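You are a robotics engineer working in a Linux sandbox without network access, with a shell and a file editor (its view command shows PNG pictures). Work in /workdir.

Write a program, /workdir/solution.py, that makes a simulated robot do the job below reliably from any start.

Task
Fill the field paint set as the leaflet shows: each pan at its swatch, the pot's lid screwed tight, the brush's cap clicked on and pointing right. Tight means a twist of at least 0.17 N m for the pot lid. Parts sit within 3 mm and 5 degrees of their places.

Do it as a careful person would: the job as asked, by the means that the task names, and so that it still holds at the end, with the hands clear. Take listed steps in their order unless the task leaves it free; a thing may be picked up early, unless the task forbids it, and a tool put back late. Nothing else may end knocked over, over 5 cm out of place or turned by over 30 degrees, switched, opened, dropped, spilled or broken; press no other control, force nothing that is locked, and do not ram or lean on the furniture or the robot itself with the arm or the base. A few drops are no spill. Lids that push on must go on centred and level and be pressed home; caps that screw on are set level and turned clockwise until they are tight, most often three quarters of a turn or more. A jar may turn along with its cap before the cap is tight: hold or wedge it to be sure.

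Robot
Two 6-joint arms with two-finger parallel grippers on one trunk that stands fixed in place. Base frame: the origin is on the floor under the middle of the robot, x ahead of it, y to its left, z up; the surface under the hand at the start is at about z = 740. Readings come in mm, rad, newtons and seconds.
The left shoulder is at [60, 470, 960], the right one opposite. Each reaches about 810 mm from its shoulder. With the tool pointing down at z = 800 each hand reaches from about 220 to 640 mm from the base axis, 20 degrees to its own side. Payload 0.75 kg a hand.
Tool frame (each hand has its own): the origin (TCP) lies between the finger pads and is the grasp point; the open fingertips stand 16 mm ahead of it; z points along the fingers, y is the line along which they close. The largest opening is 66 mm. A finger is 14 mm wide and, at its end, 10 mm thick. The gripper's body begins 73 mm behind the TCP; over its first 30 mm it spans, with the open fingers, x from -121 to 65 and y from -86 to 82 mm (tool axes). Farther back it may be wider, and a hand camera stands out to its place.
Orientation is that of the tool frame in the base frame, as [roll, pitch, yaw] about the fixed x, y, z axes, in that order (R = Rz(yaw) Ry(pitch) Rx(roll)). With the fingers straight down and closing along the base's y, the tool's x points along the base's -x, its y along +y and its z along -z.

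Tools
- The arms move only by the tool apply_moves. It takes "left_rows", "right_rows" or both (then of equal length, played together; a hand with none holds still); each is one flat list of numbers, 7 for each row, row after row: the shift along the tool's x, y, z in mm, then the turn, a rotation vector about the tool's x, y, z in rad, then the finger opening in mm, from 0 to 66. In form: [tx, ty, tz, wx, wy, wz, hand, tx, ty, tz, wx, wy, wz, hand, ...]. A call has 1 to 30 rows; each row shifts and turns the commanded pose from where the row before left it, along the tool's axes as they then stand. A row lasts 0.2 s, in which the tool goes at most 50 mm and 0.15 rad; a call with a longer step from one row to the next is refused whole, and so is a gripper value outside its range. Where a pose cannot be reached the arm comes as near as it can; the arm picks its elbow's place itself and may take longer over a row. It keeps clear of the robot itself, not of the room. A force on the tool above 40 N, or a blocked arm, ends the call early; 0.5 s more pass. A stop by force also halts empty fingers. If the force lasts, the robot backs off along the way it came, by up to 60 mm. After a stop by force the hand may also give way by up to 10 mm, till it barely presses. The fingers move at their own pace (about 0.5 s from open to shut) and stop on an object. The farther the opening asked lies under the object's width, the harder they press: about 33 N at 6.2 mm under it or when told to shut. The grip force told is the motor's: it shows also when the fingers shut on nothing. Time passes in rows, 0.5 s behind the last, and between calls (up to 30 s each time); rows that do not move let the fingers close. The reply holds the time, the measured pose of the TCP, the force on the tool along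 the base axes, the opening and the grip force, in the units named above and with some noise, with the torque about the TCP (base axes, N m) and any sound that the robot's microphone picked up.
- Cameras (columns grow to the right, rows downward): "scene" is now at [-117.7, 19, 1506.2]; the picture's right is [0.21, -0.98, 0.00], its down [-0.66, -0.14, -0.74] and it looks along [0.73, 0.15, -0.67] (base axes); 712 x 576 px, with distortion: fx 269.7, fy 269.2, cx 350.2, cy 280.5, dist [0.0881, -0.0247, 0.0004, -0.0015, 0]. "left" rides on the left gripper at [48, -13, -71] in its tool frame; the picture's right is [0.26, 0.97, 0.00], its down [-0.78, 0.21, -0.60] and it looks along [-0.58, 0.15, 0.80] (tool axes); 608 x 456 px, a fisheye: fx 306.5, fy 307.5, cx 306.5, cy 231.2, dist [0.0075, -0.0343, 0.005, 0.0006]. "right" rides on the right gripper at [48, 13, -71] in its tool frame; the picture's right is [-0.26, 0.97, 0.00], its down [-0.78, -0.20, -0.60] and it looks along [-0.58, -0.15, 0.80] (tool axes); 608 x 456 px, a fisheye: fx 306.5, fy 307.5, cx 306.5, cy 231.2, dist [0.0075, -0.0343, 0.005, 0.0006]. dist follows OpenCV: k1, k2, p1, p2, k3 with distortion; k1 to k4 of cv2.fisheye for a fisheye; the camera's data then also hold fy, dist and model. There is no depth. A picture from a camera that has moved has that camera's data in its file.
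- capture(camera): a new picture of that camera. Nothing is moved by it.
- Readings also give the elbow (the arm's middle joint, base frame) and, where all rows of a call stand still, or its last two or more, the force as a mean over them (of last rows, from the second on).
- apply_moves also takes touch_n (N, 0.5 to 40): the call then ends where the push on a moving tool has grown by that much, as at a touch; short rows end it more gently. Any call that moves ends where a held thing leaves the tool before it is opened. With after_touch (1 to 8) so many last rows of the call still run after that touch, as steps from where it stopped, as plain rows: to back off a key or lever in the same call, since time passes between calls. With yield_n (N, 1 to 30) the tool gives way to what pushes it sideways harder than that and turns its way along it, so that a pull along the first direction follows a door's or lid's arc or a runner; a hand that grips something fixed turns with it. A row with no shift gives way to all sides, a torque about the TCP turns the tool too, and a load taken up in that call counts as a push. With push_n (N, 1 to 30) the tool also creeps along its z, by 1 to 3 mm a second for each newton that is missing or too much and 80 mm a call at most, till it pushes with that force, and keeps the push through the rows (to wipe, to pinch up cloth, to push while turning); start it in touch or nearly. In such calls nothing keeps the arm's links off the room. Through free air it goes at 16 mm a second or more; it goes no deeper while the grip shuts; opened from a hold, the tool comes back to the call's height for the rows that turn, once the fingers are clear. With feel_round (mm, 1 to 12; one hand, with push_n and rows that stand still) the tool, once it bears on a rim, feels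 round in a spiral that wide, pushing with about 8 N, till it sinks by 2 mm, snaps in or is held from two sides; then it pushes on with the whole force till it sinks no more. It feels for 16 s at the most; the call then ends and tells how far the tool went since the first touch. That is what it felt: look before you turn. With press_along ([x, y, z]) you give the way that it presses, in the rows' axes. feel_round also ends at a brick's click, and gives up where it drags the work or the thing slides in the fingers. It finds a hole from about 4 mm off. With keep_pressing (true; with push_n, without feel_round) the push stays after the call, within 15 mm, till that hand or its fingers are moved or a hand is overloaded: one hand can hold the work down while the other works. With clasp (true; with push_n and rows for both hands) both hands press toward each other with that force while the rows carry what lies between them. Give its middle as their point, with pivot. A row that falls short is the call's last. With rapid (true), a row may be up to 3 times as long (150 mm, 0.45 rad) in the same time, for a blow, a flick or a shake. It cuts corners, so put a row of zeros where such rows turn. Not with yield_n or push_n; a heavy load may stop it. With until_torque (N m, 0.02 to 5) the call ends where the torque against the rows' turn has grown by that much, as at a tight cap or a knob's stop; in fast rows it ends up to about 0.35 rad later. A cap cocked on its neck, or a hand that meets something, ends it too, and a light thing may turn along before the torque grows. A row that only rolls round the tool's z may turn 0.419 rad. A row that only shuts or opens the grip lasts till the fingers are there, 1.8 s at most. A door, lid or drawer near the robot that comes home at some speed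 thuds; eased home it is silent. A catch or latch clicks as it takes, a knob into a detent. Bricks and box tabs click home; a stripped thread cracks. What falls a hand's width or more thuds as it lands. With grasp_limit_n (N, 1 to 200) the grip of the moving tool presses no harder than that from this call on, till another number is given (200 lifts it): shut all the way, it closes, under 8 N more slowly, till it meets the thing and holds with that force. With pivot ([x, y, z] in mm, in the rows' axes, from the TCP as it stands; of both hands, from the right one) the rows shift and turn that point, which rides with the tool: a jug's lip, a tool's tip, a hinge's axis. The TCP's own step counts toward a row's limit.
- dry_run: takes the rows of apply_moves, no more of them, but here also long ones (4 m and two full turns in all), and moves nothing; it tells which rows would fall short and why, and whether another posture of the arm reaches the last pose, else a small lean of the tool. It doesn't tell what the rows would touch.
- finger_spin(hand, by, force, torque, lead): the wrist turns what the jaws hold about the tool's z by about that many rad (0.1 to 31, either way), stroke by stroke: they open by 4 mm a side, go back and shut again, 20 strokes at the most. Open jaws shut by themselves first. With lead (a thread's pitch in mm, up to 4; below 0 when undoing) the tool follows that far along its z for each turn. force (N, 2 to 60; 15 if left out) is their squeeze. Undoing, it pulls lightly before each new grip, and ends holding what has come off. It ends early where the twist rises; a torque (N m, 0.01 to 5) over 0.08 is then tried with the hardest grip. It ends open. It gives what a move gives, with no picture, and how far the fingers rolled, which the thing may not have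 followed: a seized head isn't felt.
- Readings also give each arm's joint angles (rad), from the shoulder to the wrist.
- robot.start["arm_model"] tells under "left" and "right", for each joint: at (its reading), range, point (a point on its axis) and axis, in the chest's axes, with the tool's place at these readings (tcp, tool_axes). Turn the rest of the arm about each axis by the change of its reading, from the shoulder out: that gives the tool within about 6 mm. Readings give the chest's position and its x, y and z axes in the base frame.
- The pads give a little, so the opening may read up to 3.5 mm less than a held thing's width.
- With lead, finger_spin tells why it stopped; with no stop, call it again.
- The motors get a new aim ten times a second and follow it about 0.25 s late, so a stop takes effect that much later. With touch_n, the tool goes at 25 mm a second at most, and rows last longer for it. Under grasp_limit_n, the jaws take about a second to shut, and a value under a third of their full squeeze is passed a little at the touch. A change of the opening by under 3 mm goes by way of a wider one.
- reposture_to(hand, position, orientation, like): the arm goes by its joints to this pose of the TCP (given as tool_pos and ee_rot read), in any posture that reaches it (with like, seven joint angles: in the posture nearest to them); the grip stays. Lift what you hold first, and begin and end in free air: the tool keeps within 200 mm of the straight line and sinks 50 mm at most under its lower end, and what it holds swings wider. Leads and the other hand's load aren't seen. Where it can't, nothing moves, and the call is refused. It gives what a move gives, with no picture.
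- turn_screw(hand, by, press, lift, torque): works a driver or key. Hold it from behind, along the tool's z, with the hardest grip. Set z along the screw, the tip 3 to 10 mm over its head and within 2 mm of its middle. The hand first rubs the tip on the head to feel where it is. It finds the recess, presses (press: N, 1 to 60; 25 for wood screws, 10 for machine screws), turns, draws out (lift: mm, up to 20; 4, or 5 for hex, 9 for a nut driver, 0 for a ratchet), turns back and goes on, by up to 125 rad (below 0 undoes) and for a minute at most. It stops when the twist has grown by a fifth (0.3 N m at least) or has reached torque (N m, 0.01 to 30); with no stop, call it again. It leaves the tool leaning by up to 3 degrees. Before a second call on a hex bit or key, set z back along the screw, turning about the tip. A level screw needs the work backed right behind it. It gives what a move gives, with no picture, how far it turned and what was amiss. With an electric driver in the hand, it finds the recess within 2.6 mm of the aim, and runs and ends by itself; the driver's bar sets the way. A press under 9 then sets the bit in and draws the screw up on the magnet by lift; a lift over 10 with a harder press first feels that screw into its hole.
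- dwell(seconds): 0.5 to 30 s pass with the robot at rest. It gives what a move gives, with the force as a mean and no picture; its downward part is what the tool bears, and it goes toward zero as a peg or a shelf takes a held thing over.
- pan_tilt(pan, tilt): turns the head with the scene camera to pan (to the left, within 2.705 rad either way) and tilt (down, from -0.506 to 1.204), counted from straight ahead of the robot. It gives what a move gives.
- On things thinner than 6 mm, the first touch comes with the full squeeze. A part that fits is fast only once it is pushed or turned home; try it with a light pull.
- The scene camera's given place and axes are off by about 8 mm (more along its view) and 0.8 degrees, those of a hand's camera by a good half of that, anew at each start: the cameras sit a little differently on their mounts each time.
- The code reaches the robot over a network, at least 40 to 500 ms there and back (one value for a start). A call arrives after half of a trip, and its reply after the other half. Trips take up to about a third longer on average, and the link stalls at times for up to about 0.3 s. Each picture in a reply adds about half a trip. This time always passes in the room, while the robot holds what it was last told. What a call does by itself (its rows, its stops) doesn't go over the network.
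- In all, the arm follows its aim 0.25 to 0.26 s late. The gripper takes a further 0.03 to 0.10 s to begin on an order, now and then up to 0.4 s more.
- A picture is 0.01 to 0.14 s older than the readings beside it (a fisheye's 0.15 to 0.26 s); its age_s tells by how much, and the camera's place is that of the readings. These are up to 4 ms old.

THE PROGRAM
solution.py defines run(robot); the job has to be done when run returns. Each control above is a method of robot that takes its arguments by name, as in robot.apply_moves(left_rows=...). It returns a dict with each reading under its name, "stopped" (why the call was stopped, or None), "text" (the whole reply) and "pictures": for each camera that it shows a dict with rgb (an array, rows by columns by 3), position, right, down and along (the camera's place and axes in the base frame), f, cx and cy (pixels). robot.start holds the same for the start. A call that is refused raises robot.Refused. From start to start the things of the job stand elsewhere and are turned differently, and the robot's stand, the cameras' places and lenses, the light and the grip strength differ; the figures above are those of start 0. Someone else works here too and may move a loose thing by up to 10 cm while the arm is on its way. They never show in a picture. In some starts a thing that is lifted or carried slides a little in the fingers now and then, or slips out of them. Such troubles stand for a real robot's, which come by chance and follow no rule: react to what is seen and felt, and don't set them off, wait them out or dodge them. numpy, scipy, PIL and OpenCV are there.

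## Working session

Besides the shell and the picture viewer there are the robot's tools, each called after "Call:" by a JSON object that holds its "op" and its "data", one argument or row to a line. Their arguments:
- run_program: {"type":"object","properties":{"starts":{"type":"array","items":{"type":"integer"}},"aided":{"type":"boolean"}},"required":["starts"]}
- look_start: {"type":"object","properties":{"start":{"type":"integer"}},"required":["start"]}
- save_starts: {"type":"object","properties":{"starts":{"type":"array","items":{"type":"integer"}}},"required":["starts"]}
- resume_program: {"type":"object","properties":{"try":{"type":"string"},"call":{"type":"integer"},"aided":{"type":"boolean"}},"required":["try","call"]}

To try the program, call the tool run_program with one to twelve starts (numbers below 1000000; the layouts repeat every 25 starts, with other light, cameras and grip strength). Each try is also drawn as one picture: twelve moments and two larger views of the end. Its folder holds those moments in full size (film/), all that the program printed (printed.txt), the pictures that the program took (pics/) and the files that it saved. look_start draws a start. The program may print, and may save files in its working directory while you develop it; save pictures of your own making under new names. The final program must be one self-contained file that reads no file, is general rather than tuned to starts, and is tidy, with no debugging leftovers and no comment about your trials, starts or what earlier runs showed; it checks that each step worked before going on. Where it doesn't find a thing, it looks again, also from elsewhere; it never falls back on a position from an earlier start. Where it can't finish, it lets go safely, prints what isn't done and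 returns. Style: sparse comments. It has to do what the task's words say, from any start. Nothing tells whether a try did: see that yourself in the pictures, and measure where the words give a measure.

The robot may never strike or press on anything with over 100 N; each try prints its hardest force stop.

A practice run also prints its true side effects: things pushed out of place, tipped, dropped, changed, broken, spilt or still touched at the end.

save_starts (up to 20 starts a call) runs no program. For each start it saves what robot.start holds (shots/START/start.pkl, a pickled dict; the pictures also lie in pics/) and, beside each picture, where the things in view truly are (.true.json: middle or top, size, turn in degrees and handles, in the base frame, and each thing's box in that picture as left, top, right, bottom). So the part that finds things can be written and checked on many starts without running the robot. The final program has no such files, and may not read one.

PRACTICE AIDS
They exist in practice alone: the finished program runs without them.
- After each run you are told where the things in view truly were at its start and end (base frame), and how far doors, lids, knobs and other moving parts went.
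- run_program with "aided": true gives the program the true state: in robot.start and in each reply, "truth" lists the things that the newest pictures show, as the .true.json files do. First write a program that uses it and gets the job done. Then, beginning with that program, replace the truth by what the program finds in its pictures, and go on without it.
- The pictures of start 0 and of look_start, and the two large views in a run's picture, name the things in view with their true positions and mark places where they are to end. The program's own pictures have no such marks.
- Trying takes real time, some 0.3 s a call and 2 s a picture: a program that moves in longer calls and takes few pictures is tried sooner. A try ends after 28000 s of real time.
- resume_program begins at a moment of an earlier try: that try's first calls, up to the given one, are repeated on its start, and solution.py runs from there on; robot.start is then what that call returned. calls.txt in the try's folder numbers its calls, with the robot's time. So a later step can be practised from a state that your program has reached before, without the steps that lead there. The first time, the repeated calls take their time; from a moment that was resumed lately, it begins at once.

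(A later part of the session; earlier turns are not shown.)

Call:
{"op": "run_program", "data": {
  "starts": [320,323,319,304,300,301,302,303,305,306,307,308]
}}

```text
start 320: the program ran to its end; ended at 1058 s after 497 calls; force stops 0; side effects: none; picture: runs/038_start320/film.png
truly, at the start (base frame, mm): paint set base middle [342.0, 22.0, 760.0], turned -89.0 degrees; yellow full pan middle [536.0, 50.0, 757.0], turned -80.0 degrees; orange full pan middle [461.0, -42.0, 757.0], turned -155.0 degrees; red full pan middle [536.0, 102.0, 757.0], turned -103.0 degrees; pink full pan middle [522.0, -120.0, 757.0], turned 63.0 degrees; purple full pan middle [454.0, 20.0, 757.0], turned 23.0 degrees; blue full pan middle [538.0, -54.0, 757.0], turned -103.0 degrees; teal full pan middle [471.0, 128.0, 757.0], turned -80.0 degrees; green full pan middle [537.0, -2.0, 757.0], turned -85.0 degrees; brown full pan middle [471.0, 76.0, 757.0], turned -85.0 degrees; mixing plate middle [417.0, 289.0, 758.0], turned 143.0 degrees; grey eraser middle [419.0, -265.0, 755.0], turned -26.0 degrees; water pot middle [323.0, -146.0, 771.0], turned 14.0 degrees; pocket brush middle [328.0, 181.0, 765.0], turned -89.0 degrees; pot lid middle [414.0, -141.0, 757.0], turned -83.0 degrees; brush cap middle [321.0, 246.0, 765.0], turned -89.0 degrees
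truly, at the end (base frame, mm): paint set base middle [333.0, 13.0, 760.0], turned -90.0 degrees; yellow full pan middle [368.0, 104.0, 770.0], turned -91.0 degrees; orange full pan middle [368.0, 81.0, 770.0], turned -90.0 degrees; red full pan middle [368.0, 59.0, 770.0], turned -90.0 degrees; pink full pan middle [367.0, 36.0, 770.0], turned 90.0 degrees; purple full pan middle [367.0, 12.0, 770.0], turned 90.0 degrees; blue full pan middle [367.0, -10.0, 770.0], turned -90.0 degrees; teal full pan middle [367.0, -33.0, 770.0], turned -90.0 degrees; green full pan middle [367.0, -56.0, 770.0], turned 89.0 degrees; brown full pan middle [367.0, -79.0, 770.0], turned -90.0 degrees; mixing plate middle [305.0, 71.0, 771.0], turned 90.0 degrees; grey eraser middle [305.0, -4.0, 771.0], turned -90.0 degrees; water pot middle [305.0, -64.0, 784.0], turned -105.0 degrees; pocket brush middle [263.0, -24.0, 770.0], turned 180.0 degrees; pot lid middle [305.0, -64.0, 800.0], turned -22.0 degrees; brush cap middle [262.0, -64.0, 770.0], turned 180.0 degrees
The paint set is filled.

start 323: the program ran to its end; ended at 1281 s after 504 calls; force stops 0; side effects: none; picture: runs/038_start323/film.png
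truly, at the start (base frame, mm): paint set base middle [384.0, -31.0, 760.0], turned -88.0 degrees; yellow full pan middle [578.0, 2.0, 757.0], turned -79.0 degrees; orange full pan middle [506.0, -106.0, 757.0], turned 170.0 degrees; red full pan middle [589.0, 48.0, 757.0], turned 153.0 degrees; pink full pan middle [475.0, -175.0, 757.0], turned -22.0 degrees; purple full pan middle [533.0, -32.0, 757.0], turned -138.0 degrees; blue full pan middle [609.0, -143.0, 757.0], turned 2.0 degrees; teal full pan middle [510.0, 78.0, 757.0], turned -79.0 degrees; green full pan middle [580.0, -50.0, 757.0], turned -84.0 degrees; brown full pan middle [512.0, 26.0, 757.0], turned -84.0 degrees; mixing plate middle [525.0, 158.0, 758.0], turned -179.0 degrees; grey eraser middle [541.0, -314.0, 755.0], turned 48.0 degrees; water pot middle [295.0, -272.0, 771.0], turned 29.0 degrees; pocket brush middle [366.0, 127.0, 765.0], turned -88.0 degrees; pot lid middle [440.0, -274.0, 757.0], turned 67.0 degrees; brush cap middle [357.0, 192.0, 765.0], turned -88.0 degrees
truly, at the end (base frame, mm): paint set base middle [379.0, -18.0, 760.0], turned -87.0 degrees; yellow full pan middle [408.0, 76.0, 770.0], turned -86.0 degrees; orange full pan middle [409.0, 53.0, 770.0], turned -86.0 degrees; red full pan middle [411.0, 30.0, 770.0], turned 93.0 degrees; pink full pan middle [412.0, 7.0, 770.0], turned 94.0 degrees; purple full pan middle [413.0, -16.0, 770.0], turned -86.0 degrees; blue full pan middle [415.0, -39.0, 770.0], turned 93.0 degrees; teal full pan middle [416.0, -61.0, 770.0], turned -87.0 degrees; green full pan middle [417.0, -85.0, 770.0], turned 93.0 degrees; brown full pan middle [419.0, -107.0, 770.0], turned -87.0 degrees; mixing plate middle [347.0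, 39.0, 771.0], turned 93.0 degrees; grey eraser middle [352.0, -36.0, 771.0], turned 93.0 degrees; water pot middle [356.0, -96.0, 784.0], turned -61.0 degrees; pocket brush middle [310.0, -60.0, 770.0], turned -177.0 degrees; pot lid middle [356.0, -96.0, 800.0], turned 165.0 degrees; brush cap middle [313.0, -99.0, 770.0], turned -176.0 degrees
The paint set is filled.

start 319: the program ran to its end; ended at 1167 s after 485 calls; force stops 0; side effects: none; picture: runs/038_start319/film.png
truly, at the start (base frame, mm): paint set base middle [340.0, -60.0, 760.0], turned -90.0 degrees; yellow full pan middle [532.0, -43.0, 757.0], turned 165.0 degrees; orange full pan middle [470.0, -112.0, 757.0], turned -81.0 degrees; red full pan middle [535.0, 18.0, 757.0], turned -104.0 degrees; pink full pan middle [470.0, -164.0, 757.0], turned -86.0 degrees; purple full pan middle [470.0, -60.0, 757.0], turned -104.0 degrees; blue full pan middle [522.0, -167.0, 757.0], turned -156.0 degrees; teal full pan middle [461.0, 60.0, 757.0], turned 45.0 degrees; green full pan middle [535.0, -86.0, 757.0], turned -86.0 degrees; brown full pan middle [470.0, -8.0, 757.0], turned -86.0 degrees; mixing plate middle [519.0, 231.0, 756.0], turned -138.0 degrees; grey eraser middle [589.0, -270.0, 747.0], turned -161.0 degrees; water pot middle [310.0, -211.0, 771.0], turned 177.0 degrees; pocket brush middle [328.0, 99.0, 765.0], turned -90.0 degrees; pot lid middle [443.0, -280.0, 757.0], turned 111.0 degrees; brush cap middle [322.0, 164.0, 765.0], turned -90.0 degrees
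truly, at the end (base frame, mm): paint set base middle [345.0, -53.0, 760.0], turned -89.0 degrees; yellow full pan middle [377.0, 39.0, 770.0], turned -89.0 degrees; orange full pan middle [377.0, 16.0, 770.0], turned -89.0 degrees; red full pan middle [378.0, -7.0, 770.0], turned -89.0 degrees; pink full pan middle [378.0, -30.0, 770.0], turned -89.0 degrees; purple full pan middle [379.0, -52.0, 770.0], turned -88.0 degrees; blue full pan middle [380.0, -75.0, 770.0], turned -89.0 degrees; teal full pan middle [380.0, -98.0, 770.0], turned -89.0 degrees; green full pan middle [381.0, -121.0, 770.0], turned -88.0 degrees; brown full pan middle [381.0, -144.0, 770.0], turned -89.0 degrees; mixing plate middle [316.0, 4.0, 771.0], turned 92.0 degrees; grey eraser middle [318.0, -71.0, 771.0], turned -88.0 degrees; water pot middle [319.0, -130.0, 784.0], turned 27.0 degrees; pocket brush middle [275.0, -92.0, 770.0], turned -179.0 degrees; pot lid middle [319.0, -130.0, 800.0], turned 140.0 degrees; brush cap middle [276.0, -132.0, 770.0], turned -179.0 degrees
The paint set is filled.

start 304: the program ran to its end; ended at 1039 s after 487 calls; force stops 0; side effects: none; picture: runs/038_start304/film.png
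truly, at the start (base frame, mm): paint set base middle [349.0, -88.0, 760.0], turned 94.0 degrees; yellow full pan middle [573.0, -10.0, 757.0], turned -79.0 degrees; orange full pan middle [511.0, -90.0, 757.0], turned -79.0 degrees; red full pan middle [556.0, 91.0, 757.0], turned 83.0 degrees; pink full pan middle [517.0, -214.0, 757.0], turned -70.0 degrees; purple full pan middle [509.0, -38.0, 757.0], turned -102.0 degrees; blue full pan middle [533.0, -144.0, 757.0], turned -72.0 degrees; teal full pan middle [459.0, 98.0, 757.0], turned 79.0 degrees; green full pan middle [575.0, -62.0, 757.0], turned -84.0 degrees; brown full pan middle [508.0, 14.0, 757.0], turned -84.0 degrees; mixing plate middle [418.0, 258.0, 755.0], turned 145.0 degrees; grey eraser middle [575.0, 44.0, 758.0], turned -163.0 degrees; water pot middle [350.0, -279.0, 771.0], turned -38.0 degrees; pocket brush middle [362.0, 117.0, 765.0], turned -88.0 degrees; pot lid middle [451.0, -240.0, 757.0], turned -88.0 degrees; brush cap middle [354.0, 182.0, 765.0], turned -88.0 degrees
truly, at the end (base frame, mm): paint set base middle [347.0, -102.0, 760.0], turned 94.0 degrees; yellow full pan middle [320.0, -196.0, 770.0], turned 95.0 degrees; orange full pan middle [318.0, -173.0, 770.0], turned 94.0 degrees; red full pan middle [316.0, -150.0, 770.0], turned 94.0 degrees; pink full pan middle [315.0, -127.0, 770.0], turned -85.0 degrees; purple full pan middle [313.0, -105.0, 770.0], turned 94.0 degrees; blue full pan middle [311.0, -82.0, 770.0], turned 95.0 degrees; teal full pan middle [309.0, -59.0, 770.0], turned 95.0 degrees; green full pan middle [308.0, -36.0, 770.0], turned -86.0 degrees; brown full pan middle [306.0, -13.0, 770.0], turned -86.0 degrees; mixing plate middle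 [379.0, -157.0, 771.0], turned -86.0 degrees; grey eraser middle [373.0, -82.0, 771.0], turned 95.0 degrees; water pot middle [369.0, -24.0, 784.0], turned -114.0 degrees; pocket brush middle [414.0, -59.0, 770.0], turned 4.0 degrees; pot lid middle [369.0, -24.0, 800.0], turned 17.0 degrees; brush cap middle [412.0, -20.0, 770.0], turned 4.0 degrees
The paint set is filled.

start 300: the program ran to its end; ended at 1137 s after 514 calls; force stops 0; side effects: none; picture: runs/038_start300/film.png
truly, at the start (base frame, mm): paint set base middle [390.0, 81.0, 760.0], turned -94.0 degrees; yellow full pan middle [587.0, 93.0, 757.0], turned -85.0 degrees; orange full pan middle [525.0, -21.0, 757.0], turned 112.0 degrees; red full pan middle [590.0, 145.0, 757.0], turned -108.0 degrees; pink full pan middle [502.0, -98.0, 757.0], turned -4.0 degrees; purple full pan middle [531.0, 30.0, 757.0], turned -77.0 degrees; blue full pan middle [574.0, -99.0, 757.0], turned 111.0 degrees; teal full pan middle [551.0, 202.0, 757.0], turned -117.0 degrees; green full pan middle [597.0, 5.0, 757.0], turned -91.0 degrees; brown full pan middle [524.0, 123.0, 757.0], turned -90.0 degrees; mixing plate middle [375.0, 401.0, 753.0], turned 130.0 degrees; grey eraser middle [576.0, -49.0, 758.0], turned -95.0 degrees; water pot middle [373.0, -153.0, 771.0], turned 171.0 degrees; pocket brush middle [390.0, 241.0, 765.0], turned -94.0 degrees; pot lid middle [457.0, -166.0, 757.0], turned 62.0 degrees; brush cap middle [389.0, 306.0, 765.0], turned -94.0 degrees
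truly, at the end (base frame, mm): paint set base middle [386.0, 96.0, 760.0], turned -92.0 degrees; yellow full pan middle [424.0, 187.0, 770.0], turned -92.0 degrees; orange full pan middle [423.0, 164.0, 770.0], turned -92.0 degrees; red full pan middle [422.0, 141.0, 770.0], turned 88.0 degrees; pink full pan middle [421.0, 118.0, 770.0], turned -92.0 degrees; purple full pan middle [419.0, 95.0, 770.0], turned 88.0 degrees; blue full pan middle [419.0, 72.0, 770.0], turned -92.0 degrees; teal full pan middle [418.0, 49.0, 770.0], turned -92.0 degrees; green full pan middle [417.0, 26.0, 770.0], turned 88.0 degrees; brown full pan middle [416.0, 3.0, 770.0], turned -92.0 degrees; mixing plate middle [360.0, 156.0, 771.0], turned 88.0 degrees; grey eraser middle [357.0, 80.0, 771.0], turned -92.0 degrees; water pot middle [355.0, 22.0, 784.0], turned 0.0 degrees; pocket brush middle [313.0, 62.0, 770.0], turned 177.0 degrees; pot lid middle [355.0, 22.0, 800.0], turned 80.0 degrees; brush cap middle [312.0, 23.0, 770.0], turned 177.0 degrees
The paint set is filled.

start 301: the program ran to its end; ended at 1068 s after 487 calls; force stops 0; side effects: none; picture: runs/038_start301/film.png
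truly, at the start (base frame, mm): paint set base middle [390.0, -10.0, 760.0], turned -90.0 degrees; yellow full pan middle [585.0, 16.0, 757.0], turned -81.0 degrees; orange full pan middle [520.0, -62.0, 757.0], turned -81.0 degrees; red full pan middle [587.0, 82.0, 757.0], turned -74.0 degrees; pink full pan middle [446.0, -156.0, 757.0], turned 17.0 degrees; purple full pan middle [520.0, -10.0, 757.0], turned -104.0 degrees; blue full pan middle [570.0, -158.0, 757.0], turned -40.0 degrees; teal full pan middle [520.0, 94.0, 757.0], turned -81.0 degrees; green full pan middle [585.0, -36.0, 757.0], turned -86.0 degrees; brown full pan middle [520.0, 42.0, 757.0], turned -86.0 degrees; mixing plate middle [547.0, 215.0, 758.0], turned 85.0 degrees; grey eraser middle [540.0, -267.0, 758.0], turned 165.0 degrees; water pot middle [319.0, -225.0, 771.0], turned 109.0 degrees; pocket brush middle [378.0, 149.0, 765.0], turned -90.0 degrees; pot lid middle [414.0, -255.0, 757.0], turned -45.0 degrees; brush cap middle [372.0, 214.0, 765.0], turned -90.0 degrees
truly, at the end (base frame, mm): paint set base middle [381.0, 1.0, 760.0], turned -90.0 degrees; yellow full pan middle [415.0, 92.0, 770.0], turned -90.0 degrees; orange full pan middle [415.0, 69.0, 770.0], turned -90.0 degrees; red full pan middle [415.0, 46.0, 770.0], turned 90.0 degrees; pink full pan middle [415.0, 23.0, 770.0], turned 90.0 degrees; purple full pan middle [415.0, 0.0, 770.0], turned -90.0 degrees; blue full pan middle [415.0, -23.0, 770.0], turned 90.0 degrees; teal full pan middle [415.0, -46.0, 770.0], turned -90.0 degrees; green full pan middle [415.0, -69.0, 770.0], turned 90.0 degrees; brown full pan middle [415.0, -92.0, 770.0], turned -90.0 degrees; mixing plate middle [353.0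, 59.0, 771.0], turned 90.0 degrees; grey eraser middle [353.0, -16.0, 771.0], turned -90.0 degrees; water pot middle [353.0, -76.0, 784.0], turned -11.0 degrees; pocket brush middle [310.0, -37.0, 770.0], turned -180.0 degrees; pot lid middle [353.0, -76.0, 800.0], turned 22.0 degrees; brush cap middle [310.0, -77.0, 770.0], turned -180.0 degrees
The paint set is filled.

start 302: the program ran to its end; ended at 1025 s after 475 calls; force stops 0; side effects: none; picture: runs/038_start302/film.png
truly, at the start (base frame, mm): paint set base middle [391.0, -69.0, 760.0], turned -92.0 degrees; yellow full pan middle [607.0, -36.0, 757.0], turned 123.0 degrees; orange full pan middle [519.0, -125.0, 757.0], turned -83.0 degrees; red full pan middle [585.0, 55.0, 757.0], turned -14.0 degrees; pink full pan middle [518.0, -224.0, 757.0], turned 91.0 degrees; purple full pan middle [521.0, -73.0, 757.0], turned -106.0 degrees; blue full pan middle [610.0, -208.0, 757.0], turned 140.0 degrees; teal full pan middle [524.0, 31.0, 757.0], turned -83.0 degrees; green full pan middle [544.0, -162.0, 757.0], turned 78.0 degrees; brown full pan middle [522.0, -21.0, 757.0], turned -88.0 degrees; mixing plate middle [508.0, 234.0, 754.0], turned 131.0 degrees; grey eraser middle [539.0, -351.0, 758.0], turned 147.0 degrees; water pot middle [290.0, -306.0, 771.0], turned 116.0 degrees; pocket brush middle [384.0, 91.0, 765.0], turned -92.0 degrees; pot lid middle [435.0, -241.0, 757.0], turned 49.0 degrees; brush cap middle [381.0, 156.0, 765.0], turned -92.0 degrees
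truly, at the end (base frame, mm): paint set base middle [396.0, -58.0, 760.0], turned -90.0 degrees; yellow full pan middle [430.0, 34.0, 770.0], turned 90.0 degrees; orange full pan middle [430.0, 11.0, 770.0], turned -90.0 degrees; red full pan middle [430.0, -12.0, 770.0], turned -90.0 degrees; pink full pan middle [430.0, -35.0, 770.0], turned 90.0 degrees; purple full pan middle [430.0, -58.0, 770.0], turned -90.0 degrees; blue full pan middle [430.0, -80.0, 770.0], turned -90.0 degrees; teal full pan middle [430.0, -104.0, 770.0], turned -90.0 degrees; green full pan middle [430.0, -127.0, 770.0], turned 90.0 degrees; brown full pan middle [430.0, -150.0, 770.0], turned -90.0 degrees; mixing plate middle [368.0, 0.0, 771.0], turned 90.0 degrees; grey eraser middle [369.0, -75.0, 771.0], turned 90.0 degrees; water pot middle [368.0, -134.0, 784.0], turned -97.0 degrees; pocket brush middle [326.0, -96.0, 770.0], turned -180.0 degrees; pot lid middle [368.0, -134.0, 800.0], turned 13.0 degrees; brush cap middle [326.0, -135.0, 770.0], turned -180.0 degrees
The paint set is filled.

start 303: the program ran to its end; ended at 997 s after 463 calls; force stops 0; side effects: none; picture: runs/038_start303/film.png
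truly, at the start (base frame, mm): paint set base middle [384.0, -23.0, 760.0], turned -92.0 degrees; yellow full pan middle [579.0, 32.0, 757.0], turned -21.0 degrees; orange full pan middle [508.0, -126.0, 757.0], turned 1.0 degrees; red full pan middle [577.0, 94.0, 757.0], turned 132.0 degrees; pink full pan middle [550.0, -160.0, 757.0], turned -24.0 degrees; purple full pan middle [515.0, -51.0, 757.0], turned -167.0 degrees; blue full pan middle [576.0, -109.0, 757.0], turned -106.0 degrees; teal full pan middle [495.0, 115.0, 757.0], turned 179.0 degrees; green full pan middle [578.0, -57.0, 757.0], turned -88.0 degrees; brown full pan middle [531.0, 12.0, 757.0], turned 119.0 degrees; mixing plate middle [484.0, 262.0, 756.0], turned 34.0 degrees; grey eraser middle [538.0, -306.0, 758.0], turned -22.0 degrees; water pot middle [317.0, -202.0, 771.0], turned -8.0 degrees; pocket brush middle [379.0, 137.0, 765.0], turned -92.0 degrees; pot lid middle [385.0, -192.0, 757.0], turned -2.0 degrees; brush cap middle [375.0, 202.0, 765.0], turned -92.0 degrees
truly, at the end (base frame, mm): paint set base middle [385.0, -19.0, 760.0], turned -92.0 degrees; yellow full pan middle [422.0, 71.0, 770.0], turned -92.0 degrees; orange full pan middle [422.0, 48.0, 770.0], turned 88.0 degrees; red full pan middle [421.0, 25.0, 770.0], turned 88.0 degrees; pink full pan middle [420.0, 2.0, 770.0], turned 88.0 degrees; purple full pan middle [419.0, -21.0, 770.0], turned -92.0 degrees; blue full pan middle [418.0, -43.0, 770.0], turned -92.0 degrees; teal full pan middle [417.0, -67.0, 770.0], turned 88.0 degrees; green full pan middle [416.0, -89.0, 770.0], turned 88.0 degrees; brown full pan middle [415.0, -113.0, 770.0], turned 88.0 degrees; mixing plate middle [359.0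, 39.0, 771.0], turned -92.0 degrees; grey eraser middle [357.0, -36.0, 771.0], turned 88.0 degrees; water pot middle [355.0, -93.0, 784.0], turned -126.0 degrees; pocket brush middle [313.0, -54.0, 770.0], turned 178.0 degrees; pot lid middle [355.0, -93.0, 800.0], turned 62.0 degrees; brush cap middle [312.0, -93.0, 770.0], turned 178.0 degrees
The paint set is filled.

start 305: the program ran to its end; ended at 1201 s after 569 calls; force stops 0; side effects: none; picture: runs/038_start305/film.png
truly, at the start (base frame, mm): paint set base middle [389.0, 57.0, 760.0], turned -91.0 degrees; yellow full pan middle [585.0, 79.0, 757.0], turned -82.0 degrees; orange full pan middle [518.0, 2.0, 757.0], turned -82.0 degrees; red full pan middle [604.0, 160.0, 757.0], turned 54.0 degrees; pink full pan middle [510.0, -98.0, 757.0], turned -174.0 degrees; purple full pan middle [519.0, 54.0, 757.0], turned -105.0 degrees; blue full pan middle [565.0, -94.0, 757.0], turned -133.0 degrees; teal full pan middle [530.0, 166.0, 757.0], turned -174.0 degrees; green full pan middle [567.0, 27.0, 757.0], turned -71.0 degrees; brown full pan middle [530.0, 99.0, 757.0], turned -59.0 degrees; mixing plate middle [471.0, 331.0, 758.0], turned 117.0 degrees; grey eraser middle [394.0, -232.0, 755.0], turned -146.0 degrees; water pot middle [337.0, -185.0, 771.0], turned 163.0 degrees; pocket brush middle [380.0, 216.0, 765.0], turned -91.0 degrees; pot lid middle [439.0, -131.0, 757.0], turned -105.0 degrees; brush cap middle [375.0, 281.0, 765.0], turned -91.0 degrees
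truly, at the end (base frame, mm): paint set base middle [382.0, 71.0, 760.0], turned -89.0 degrees; yellow full pan middle [414.0, 164.0, 770.0], turned -89.0 degrees; orange full pan middle [414.0, 141.0, 770.0], turned 91.0 degrees; red full pan middle [415.0, 118.0, 770.0], turned -89.0 degrees; pink full pan middle [415.0, 95.0, 770.0], turned 91.0 degrees; purple full pan middle [415.0, 72.0, 770.0], turned -89.0 degrees; blue full pan middle [416.0, 49.0, 770.0], turned -89.0 degrees; teal full pan middle [416.0, 26.0, 770.0], turned 91.0 degrees; green full pan middle [417.0, 3.0, 770.0], turned -89.0 degrees; brown full pan middle [417.0, -20.0, 770.0], turned -89.0 degrees; mixing plate middle [352.0, 129.0, 771.0], turned 91.0 degrees; grey eraser middle [354.0, 54.0, 771.0], turned -89.0 degrees; water pot middle [355.0, -6.0, 784.0], turned 106.0 degrees; pocket brush middle [312.0, 33.0, 770.0], turned -179.0 degrees; pot lid middle [355.0, -6.0, 800.0], turned 24.0 degrees; brush cap middle [313.0, -7.0, 770.0], turned -179.0 degrees
The paint set is filled.

start 306: the program ran to its end; ended at 1092 s after 472 calls; force stops 0; side effects: none; picture: runs/038_start306/film.png
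truly, at the start (base frame, mm): paint set base middle [376.0, -7.0, 760.0], turned -89.0 degrees; yellow full pan middle [570.0, 22.0, 757.0], turned -80.0 degrees; orange full pan middle [529.0, -134.0, 757.0], turned 148.0 degrees; red full pan middle [560.0, 77.0, 757.0], turned -46.0 degrees; pink full pan middle [519.0, -188.0, 757.0], turned -19.0 degrees; purple full pan middle [506.0, -5.0, 757.0], turned -103.0 degrees; blue full pan middle [572.0, -82.0, 757.0], turned -103.0 degrees; teal full pan middle [504.0, 131.0, 757.0], turned -51.0 degrees; green full pan middle [598.0, -35.0, 757.0], turned 56.0 degrees; brown full pan middle [505.0, 47.0, 757.0], turned -85.0 degrees; mixing plate middle [383.0, 315.0, 753.0], turned -58.0 degrees; grey eraser middle [320.0, -279.0, 758.0], turned 78.0 degrees; water pot middle [344.0, -208.0, 771.0], turned -89.0 degrees; pocket brush middle [361.0, 152.0, 765.0], turned -89.0 degrees; pot lid middle [429.0, -234.0, 757.0], turned 0.0 degrees; brush cap middle [354.0, 217.0, 765.0], turned -89.0 degrees
truly, at the end (base frame, mm): paint set base middle [377.0, 4.0, 760.0], turned -83.0 degrees; yellow full pan middle [401.0, 99.0, 770.0], turned -83.0 degrees; orange full pan middle [404.0, 76.0, 770.0], turned -84.0 degrees; red full pan middle [406.0, 53.0, 770.0], turned 96.0 degrees; pink full pan middle [409.0, 30.0, 770.0], turned 96.0 degrees; purple full pan middle [411.0, 8.0, 770.0], turned -84.0 degrees; blue full pan middle [414.0, -15.0, 770.0], turned -84.0 degrees; teal full pan middle [416.0, -38.0, 770.0], turned -84.0 degrees; green full pan middle [419.0, -61.0, 770.0], turned 96.0 degrees; brown full pan middle [421.0, -84.0, 770.0], turned -84.0 degrees; mixing plate middle [343.0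, 58.0, 771.0], turned -84.0 degrees; grey eraser middle [352.0, -17.0, 771.0], turned 96.0 degrees; water pot middle [359.0, -75.0, 784.0], turned 151.0 degrees; pocket brush middle [311.0, -42.0, 770.0], turned -173.0 degrees; pot lid middle [359.0, -75.0, 800.0], turned 67.0 degrees; brush cap middle [316.0, -81.0, 770.0], turned -173.0 degrees
The paint set is filled.

start 307: the program ran to its end; ended at 1191 s after 497 calls; force stops 0; side effects: none; picture: runs/038_start307/film.png
truly, at the start (base frame, mm): paint set base middle [371.0, -6.0, 760.0], turned -89.0 degrees; yellow full pan middle [565.0, 23.0, 757.0], turned -80.0 degrees; orange full pan middle [487.0, -87.0, 757.0], turned 173.0 degrees; red full pan middle [576.0, 82.0, 757.0], turned 168.0 degrees; pink full pan middle [516.0, -153.0, 757.0], turned 24.0 degrees; purple full pan middle [501.0, -4.0, 757.0], turned -103.0 degrees; blue full pan middle [582.0, -110.0, 757.0], turned 57.0 degrees; teal full pan middle [489.0, 94.0, 757.0], turned 148.0 degrees; green full pan middle [566.0, -29.0, 757.0], turned -85.0 degrees; brown full pan middle [500.0, 48.0, 757.0], turned -85.0 degrees; mixing plate middle [538.0, 240.0, 758.0], turned 12.0 degrees; grey eraser middle [557.0, -256.0, 758.0], turned 171.0 degrees; water pot middle [310.0, -183.0, 771.0], turned 129.0 degrees; pocket brush middle [356.0, 153.0, 765.0], turned -89.0 degrees; pot lid middle [437.0, -253.0, 757.0], turned -133.0 degrees; brush cap middle [349.0, 217.0, 765.0], turned -89.0 degrees
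truly, at the end (base frame, mm): paint set base middle [369.0, 3.0, 760.0], turned -88.0 degrees; yellow full pan middle [399.0, 96.0, 770.0], turned -88.0 degrees; orange full pan middle [400.0, 73.0, 770.0], turned -88.0 degrees; red full pan middle [400.0, 50.0, 770.0], turned -88.0 degrees; pink full pan middle [401.0, 27.0, 770.0], turned 92.0 degrees; purple full pan middle [402.0, 5.0, 770.0], turned -87.0 degrees; blue full pan middle [403.0, -18.0, 770.0], turned 93.0 degrees; teal full pan middle [405.0, -42.0, 770.0], turned 93.0 degrees; green full pan middle [406.0, -65.0, 770.0], turned 93.0 degrees; brown full pan middle [407.0, -87.0, 770.0], turned -87.0 degrees; mixing plate middle [338.0, 60.0, 771.0], turned -87.0 degrees; grey eraser middle [341.0, -15.0, 771.0], turned -87.0 degrees; water pot middle [344.0, -74.0, 784.0], turned 32.0 degrees; pocket brush middle [299.0, -38.0, 770.0], turned -177.0 degrees; pot lid middle [344.0, -74.0, 800.0], turned -42.0 degrees; brush cap middle [301.0, -77.0, 770.0], turned -177.0 degrees
The paint set is filled.

start 308: the program ran to its end; ended at 1071 s after 487 calls; force stops 0; side effects: none; picture: runs/038_start308/film.png
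truly, at the start (base frame, mm): paint set base middle [340.0, -60.0, 760.0], turned -90.0 degrees; yellow full pan middle [535.0, -34.0, 757.0], turned -81.0 degrees; orange full pan middle [470.0, -112.0, 757.0], turned -81.0 degrees; red full pan middle [564.0, 18.0, 757.0], turned 141.0 degrees; pink full pan middle [501.0, -156.0, 757.0], turned -65.0 degrees; purple full pan middle [456.0, -53.0, 757.0], turned -25.0 degrees; blue full pan middle [535.0, -219.0, 757.0], turned 91.0 degrees; teal full pan middle [457.0, 51.0, 757.0], turned -41.0 degrees; green full pan middle [551.0, -80.0, 757.0], turned -34.0 degrees; brown full pan middle [470.0, -8.0, 757.0], turned -86.0 degrees; mixing plate middle [434.0, 242.0, 753.0], turned -170.0 degrees; grey eraser middle [369.0, -349.0, 755.0], turned 45.0 degrees; water pot middle [282.0, -253.0, 771.0], turned -8.0 degrees; pocket brush middle [328.0, 99.0, 765.0], turned -90.0 degrees; pot lid middle [441.0, -278.0, 757.0], turned 2.0 degrees; brush cap middle [322.0, 164.0, 765.0], turned -90.0 degrees
truly, at the end (base frame, mm): paint set base middle [343.0, -55.0, 760.0], turned -87.0 degrees; yellow full pan middle [373.0, 39.0, 770.0], turned -87.0 degrees; orange full pan middle [375.0, 16.0, 770.0], turned -87.0 degrees; red full pan middle [376.0, -7.0, 770.0], turned 93.0 degrees; pink full pan middle [377.0, -30.0, 770.0], turned -87.0 degrees; purple full pan middle [378.0, -53.0, 770.0], turned 93.0 degrees; blue full pan middle [378.0, -76.0, 770.0], turned 93.0 degrees; teal full pan middle [379.0, -99.0, 770.0], turned -87.0 degrees; green full pan middle [380.0, -122.0, 770.0], turned -87.0 degrees; brown full pan middle [381.0, -145.0, 770.0], turned -87.0 degrees; mixing plate middle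 [313.0, 2.0, 771.0], turned -88.0 degrees; grey eraser middle [316.0, -73.0, 771.0], turned 92.0 degrees; water pot middle [319.0, -133.0, 784.0], turned -102.0 degrees; pocket brush middle [274.0, -96.0, 770.0], turned -177.0 degrees; pot lid middle [319.0, -133.0, 800.0], turned 91.0 degrees; brush cap middle [276.0, -135.0, 770.0], turned -177.0 degrees
The paint set is filled.
```

```bash
cd /workdir/dev; cat m30.py | cut -c1-220 | head -30; ls /workdir/runs/038_start320 /workdir/runs/038_start320/film; tail -3 /workdir/runs/038_start320/printed.txt | cut -c1-300
```

```text
import numpy as np,sys
# base x,y,yaw; 9 pans x,y,z,yaw; plate; eraser; pot; brush; lid; cap
R={
219:"346 -49 -87|376 45 770 -87|377 22 770 -87|378 -2 770 -87|379 -25 770 -87|380 -47 770 -87|381 -70 770 -87|382 -93 770 92|383 -116 770 -87|385 -139 770 -87|316 7 771 93|319 -67 771 -88|322 -127 784 91|278 -89 770 -177
224:"385 53 -89|417 146 770 91|417 123 770 -89|418 100 770 -89|418 77 770 -89|419 54 770 -89|419 31 770 -89|420 8 770 -89|420 -15 770 -88|421 -37 770 -89|355 111 771 91|357 36 771 91|358 -23 784 90|314 14 770 -178|358 -2
201:"380 11 -89|414 103 770 -89|414 80 770 -89|414 57 770 91|414 34 770 91|415 11 770 -89|415 -12 770 91|415 -35 770 -88|415 -58 770 91|415 -81 770 -90|351 69 771 91|352 -6 771 -89|353 -65 784 19|310 -27 770 -179|353 -65
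204:"352 -103 96|328 -199 770 96|326 -176 770 96|323 -153 770 96|321 -130 770 -84|318 -107 770 -84|316 -85 770 96|313 -62 770 96|311 -39 770 -84|309 -16 770 -84|387 -158 771 -84|378 -83 771 -84|372 -25 784 -146|419 -58 7
200:"384 93 -94|424 183 770 -94|423 159 770 -94|421 137 770 86|420 114 770 86|418 91 770 -94|417 68 770 -94|415 45 770 -94|413 22 770 86|412 -1 770 -94|360 153 771 86|355 78 771 -94|351 20 784 -8|310 60 770 176|351 20 80
202:"394 -58 -91|429 33 770 89|429 10 770 -91|429 -13 770 -91|428 -36 770 89|428 -59 770 -91|427 -82 770 -91|427 -105 770 -91|426 -128 770 89|425 -151 770 -91|367 1 771 89|366 -75 771 89|364 -135 784 19|322 -95 770 179|3
203:"383 -18 -92|420 73 770 -93|419 50 770 88|419 26 770 88|418 4 770 88|417 -20 770 -92|417 -43 770 -92|416 -65 770 88|415 -88 770 -92|414 -111 770 88|357 40 771 -92|355 -35 771 89|353 -94 784 -141|312 -54 770 178|353 -
205:"385 67 -89|418 159 770 -89|418 136 770 91|419 113 770 91|419 90 770 -89|419 67 770 91|419 44 770 -89|419 21 770 91|420 -2 770 -89|420 -25 770 -89|356 125 771 91|357 49 771 -90|358 -10 784 65|315 28 770 -179|358 -10 
206:"373 4 -88|404 96 770 -88|405 73 770 -88|405 51 770 -88|406 27 770 92|407 5 770 -88|407 -18 770 -88|408 -42 770 -88|409 -64 770 92|410 -87 770 -87|343 61 771 -88|345 -15 771 92|348 -74 784 174|304 -36 770 -178|348 -7
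207:"375 6 -88|405 99 770 -88|406 76 770 -88|407 53 770 -88|408 30 770 92|409 7 770 -88|410 -16 770 92|410 -39 770 92|411 -62 770 92|412 -85 770 -88|345 63 771 -88|347 -11 771 -88|349 -71 784 41|305 -34 770 -178|349 -71 
208:"336 -56 -88|368 37 770 -88|369 14 770 -88|369 -9 770 92|370 -32 770 -88|370 -55 770 92|371 -77 770 92|372 -100 770 -88|372 -124 770 92|373 -146 770 -88|306 1 771 92|309 -74 771 92|311 -132 784 -106|266 -95 770 -178|
209:"346 -65 -86|372 29 770 -86|374 6 770 94|376 -17 770 -86|377 -40 770 -86|379 -63 770 -86|381 -86 770 -86|383 -109 770 -86|384 -131 770 -86|386 -154 770 -86|313 -10 771 -86|319 -85 771 95|324 -143 784 -118|278 -108 77
seats=[((i-4)*23,34) for i in range(9)]+[(-58,-28),(17,-28),(76,-28),(37.5,-71),(76,-28),(76.8,-71)]
for k,v in R.items():
    p=[np.array(x.split(),float) for x in v.split('|')]; b=p[0]; a=np.radians(b[2]); M=np.array([[np.cos(a),-np.sin(a)],[np.sin(a),np.cos(a)]])
    off=np.array([(q[:2]-b[:2])@M-s for q,s in zip(p[1:],seats)])
    ang=[(q[3]-b[2]+90)%180-90 for q in p[1:12]]
    print(k,'max off %.1f'%np.linalg.norm(off[[0,1,2,3,4,5,6,7,8,9,10,11,13]],axis=1).max(),'max turn',np.abs(ang).max(),'brush',off[12].round(1),'cap',off[14].round(1),'brush-cap %.1f'%np.linalg.norm(p[13][:2]-p[15][:2]
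/workdir/runs/038_start320:
calls.txt
film
film.png
pics
printed.txt
solution.py

/workdir/runs/038_start320/film:
00_0s.png
01_40s.png
02_84s.png
03_131s.png
04_189s.png
05_266s.png
06_336s.png
07_463s.png
08_638s.png
09_838s.png
10_930s.png
11_1058s.png
The paint set is filled.
```

```bash
cd /workdir/dev; export OMP_NUM_THREADS=1; cat > m38.py <<'EOF'
import numpy as np
R={
320:"333 13 -90|368 104 770 -91|368 81 770 -90|368 59 770 -90|367 36 770 90|367 12 770 90|367 -10 770 -90|367 -33 770 -90|367 -56 770 89|367 -79 770 -90|305 71 771 90|305 -4 771 -90|305 -64 784 0|263 -24 770 180|305 -64 800 0|262 -64 770 180",
323:"379 -18 -87|408 76 770 -86|409 53 770 -86|411 30 770 93|412 7 770 94|413 -16 770 -86|415 -39 770 93|416 -61 770 -87|417 -85 770 93|419 -107 770 -87|347 39 771 93|352 -36 771 93|356 -96 784 0|310 -60 770 -177|356 -96 800 0|313 -99 770 -176",
319:"345 -53 -89|377 39 770 -89|377 16 770 -89|378 -7 770 -89|378 -30 770 -89|379 -52 770 -88|380 -75 770 -89|380 -98 770 -89|381 -121 770 -88|381 -144 770 -89|316 4 771 92|318 -71 771 -88|319 -130 784 0|275 -92 770 -179|319 -130 800 0|276 -132 770 -179",
304:"347 -102 94|320 -196 770 95|318 -173 770 94|316 -150 770 94|315 -127 770 -85|313 -105 770 94|311 -82 770 95|309 -59 770 95|308 -36 770 -86|306 -13 770 -86|379 -157 771 -86|373 -82 771 95|369 -24 784 0|414 -59 770 4|369 -24 800 0|412 -20 770 4",
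300:"386 96 -92|424 187 770 -92|423 164 770 -92|422 141 770 88|421 118 770 -92|419 95 770 88|419 72 770 -92|418 49 770 -92|417 26 770 88|416 3 770 -92|360 156 771 88|357 80 771 -92|355 22 784 0|313 62 770 177|355 22 800 0|312 23 770 177",
301:"381 1 -90|415 92 770 -90|415 69 770 -90|415 46 770 90|415 23 770 90|415 0 770 -90|415 -23 770 90|415 -46 770 -90|415 -69 770 90|415 -92 770 -90|353 59 771 90|353 -16 771 -90|353 -76 784 0|310 -37 770 -180|353 -76 800 0|310 -77 770 -180",
302:"396 -58 -90|430 34 770 90|430 11 770 -90|430 -12 770 -90|430 -35 770 90|430 -58 770 -90|430 -80 770 -90|430 -104 770 -90|430 -127 770 90|430 -150 770 -90|368 0 771 90|369 -75 771 90|368 -134 784 0|326 -96 770 -180|368 -134 800 0|326 -135 770 -180",
303:"385 -19 -92|422 71 770 -92|422 48 770 88|421 25 770 88|420 2 770 88|419 -21 770 -92|418 -43 770 -92|417 -67 770 88|416 -89 770 88|415 -113 770 88|359 39 771 -92|357 -36 771 88|355 -93 784 0|313 -54 770 178|355 -93 800 0|312 -93 770 178",
305:"382 71 -89|414 164 770 -89|414 141 770 91|415 118 770 -89|415 95 770 91|415 72 770 -89|416 49 770 -89|416 26 770 91|417 3 770 -89|417 -20 770 -89|352 129 771 91|354 54 771 -89|355 -6 784 0|312 33 770 -179|355 -6 800 0|313 -7 770 -179",
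306:"377 4 -83|401 99 770 -83|404 76 770 -84|406 53 770 96|409 30 770 96|411 8 770 -84|414 -15 770 -84|416 -38 770 -84|419 -61 770 96|421 -84 770 -84|343 58 771 -84|352 -17 771 96|359 -75 784 0|311 -42 770 -173|359 -75 800 0|316 -81 770 -173",
307:"369 3 -88|399 96 770 -88|400 73 770 -88|400 50 770 -88|401 27 770 92|402 5 770 -87|403 -18 770 93|405 -42 770 93|406 -65 770 93|407 -87 770 -87|338 60 771 -87|341 -15 771 -87|344 -74 784 0|299 -38 770 -177|344 -74 800 0|301 -77 770 -177",
308:"343 -55 -87|373 39 770 -87|375 16 770 -87|376 -7 770 93|377 -30 770 -87|378 -53 770 93|378 -76 770 93|379 -99 770 -87|380 -122 770 -87|381 -145 770 -87|313 2 771 -88|316 -73 771 92|319 -133 784 0|274 -96 770 -177|319 -133 800 0|276 -135 770 -177",
}
EOF
sed -n '/^seats=/,$p' m30.py >> m38.py; python3 m38.py
python3 - <<'EOF'
from PIL import Image
im=Image.open('/workdir/runs/038_start320/film.png');print(im.size)
EOF
```

```text
320 max off 1.4 max turn 1.0 brush [-0.5  1. ] cap [0.2 0. ] brush-cap 40.0 lid-pot turn 0.0
323 max off 1.6 max turn 1.0 brush [ 0.8 -0.1] cap [0.6 0.9] brush-cap 39.1 lid-pot turn 0.0
319 max off 1.0 max turn 1.0 brush [0.3 0.3] cap [1.  0.6] brush-cap 40.0 lid-pot turn 0.0
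304 max off 1.3 max turn 1.0 brush [0.7 1.2] cap [0.5 0.4] brush-cap 39.1 lid-pot turn 0.0
300 max off 1.1 max turn 0.0 brush [-1.  -0.8] cap [-1.3 -0.4] brush-cap 39.0 lid-pot turn 0.0
301 max off 1.0 max turn 0.0 brush [0.5 0. ] cap [1.2 0. ] brush-cap 40.0 lid-pot turn 0.0
302 max off 1.0 max turn 0.0 brush [0.5 1. ] cap [0.2 1. ] brush-cap 39.0 lid-pot turn 0.0
303 max off 1.2 max turn 0.0 brush [-0.   0.3] cap [-0.3  0.6] brush-cap 39.0 lid-pot turn 0.0
305 max off 1.1 max turn 0.0 brush [-0.7  0.3] cap [-0.   0.6] brush-cap 40.0 lid-pot turn 0.0
306 max off 1.8 max turn 1.0 brush [ 0.1 -0.1] cap [0.1 0.1] brush-cap 39.3 lid-pot turn 0.0
307 max off 1.4 max turn 1.0 brush [ 1.  -0.4] cap [0.8 0.2] brush-cap 39.1 lid-pot turn 0.0
308 max off 1.7 max turn 1.0 brush [-0.2 -0.1] cap [-0.4 -0.1] brush-cap 39.1 lid-pot turn 0.0
(1280, 1000)
```

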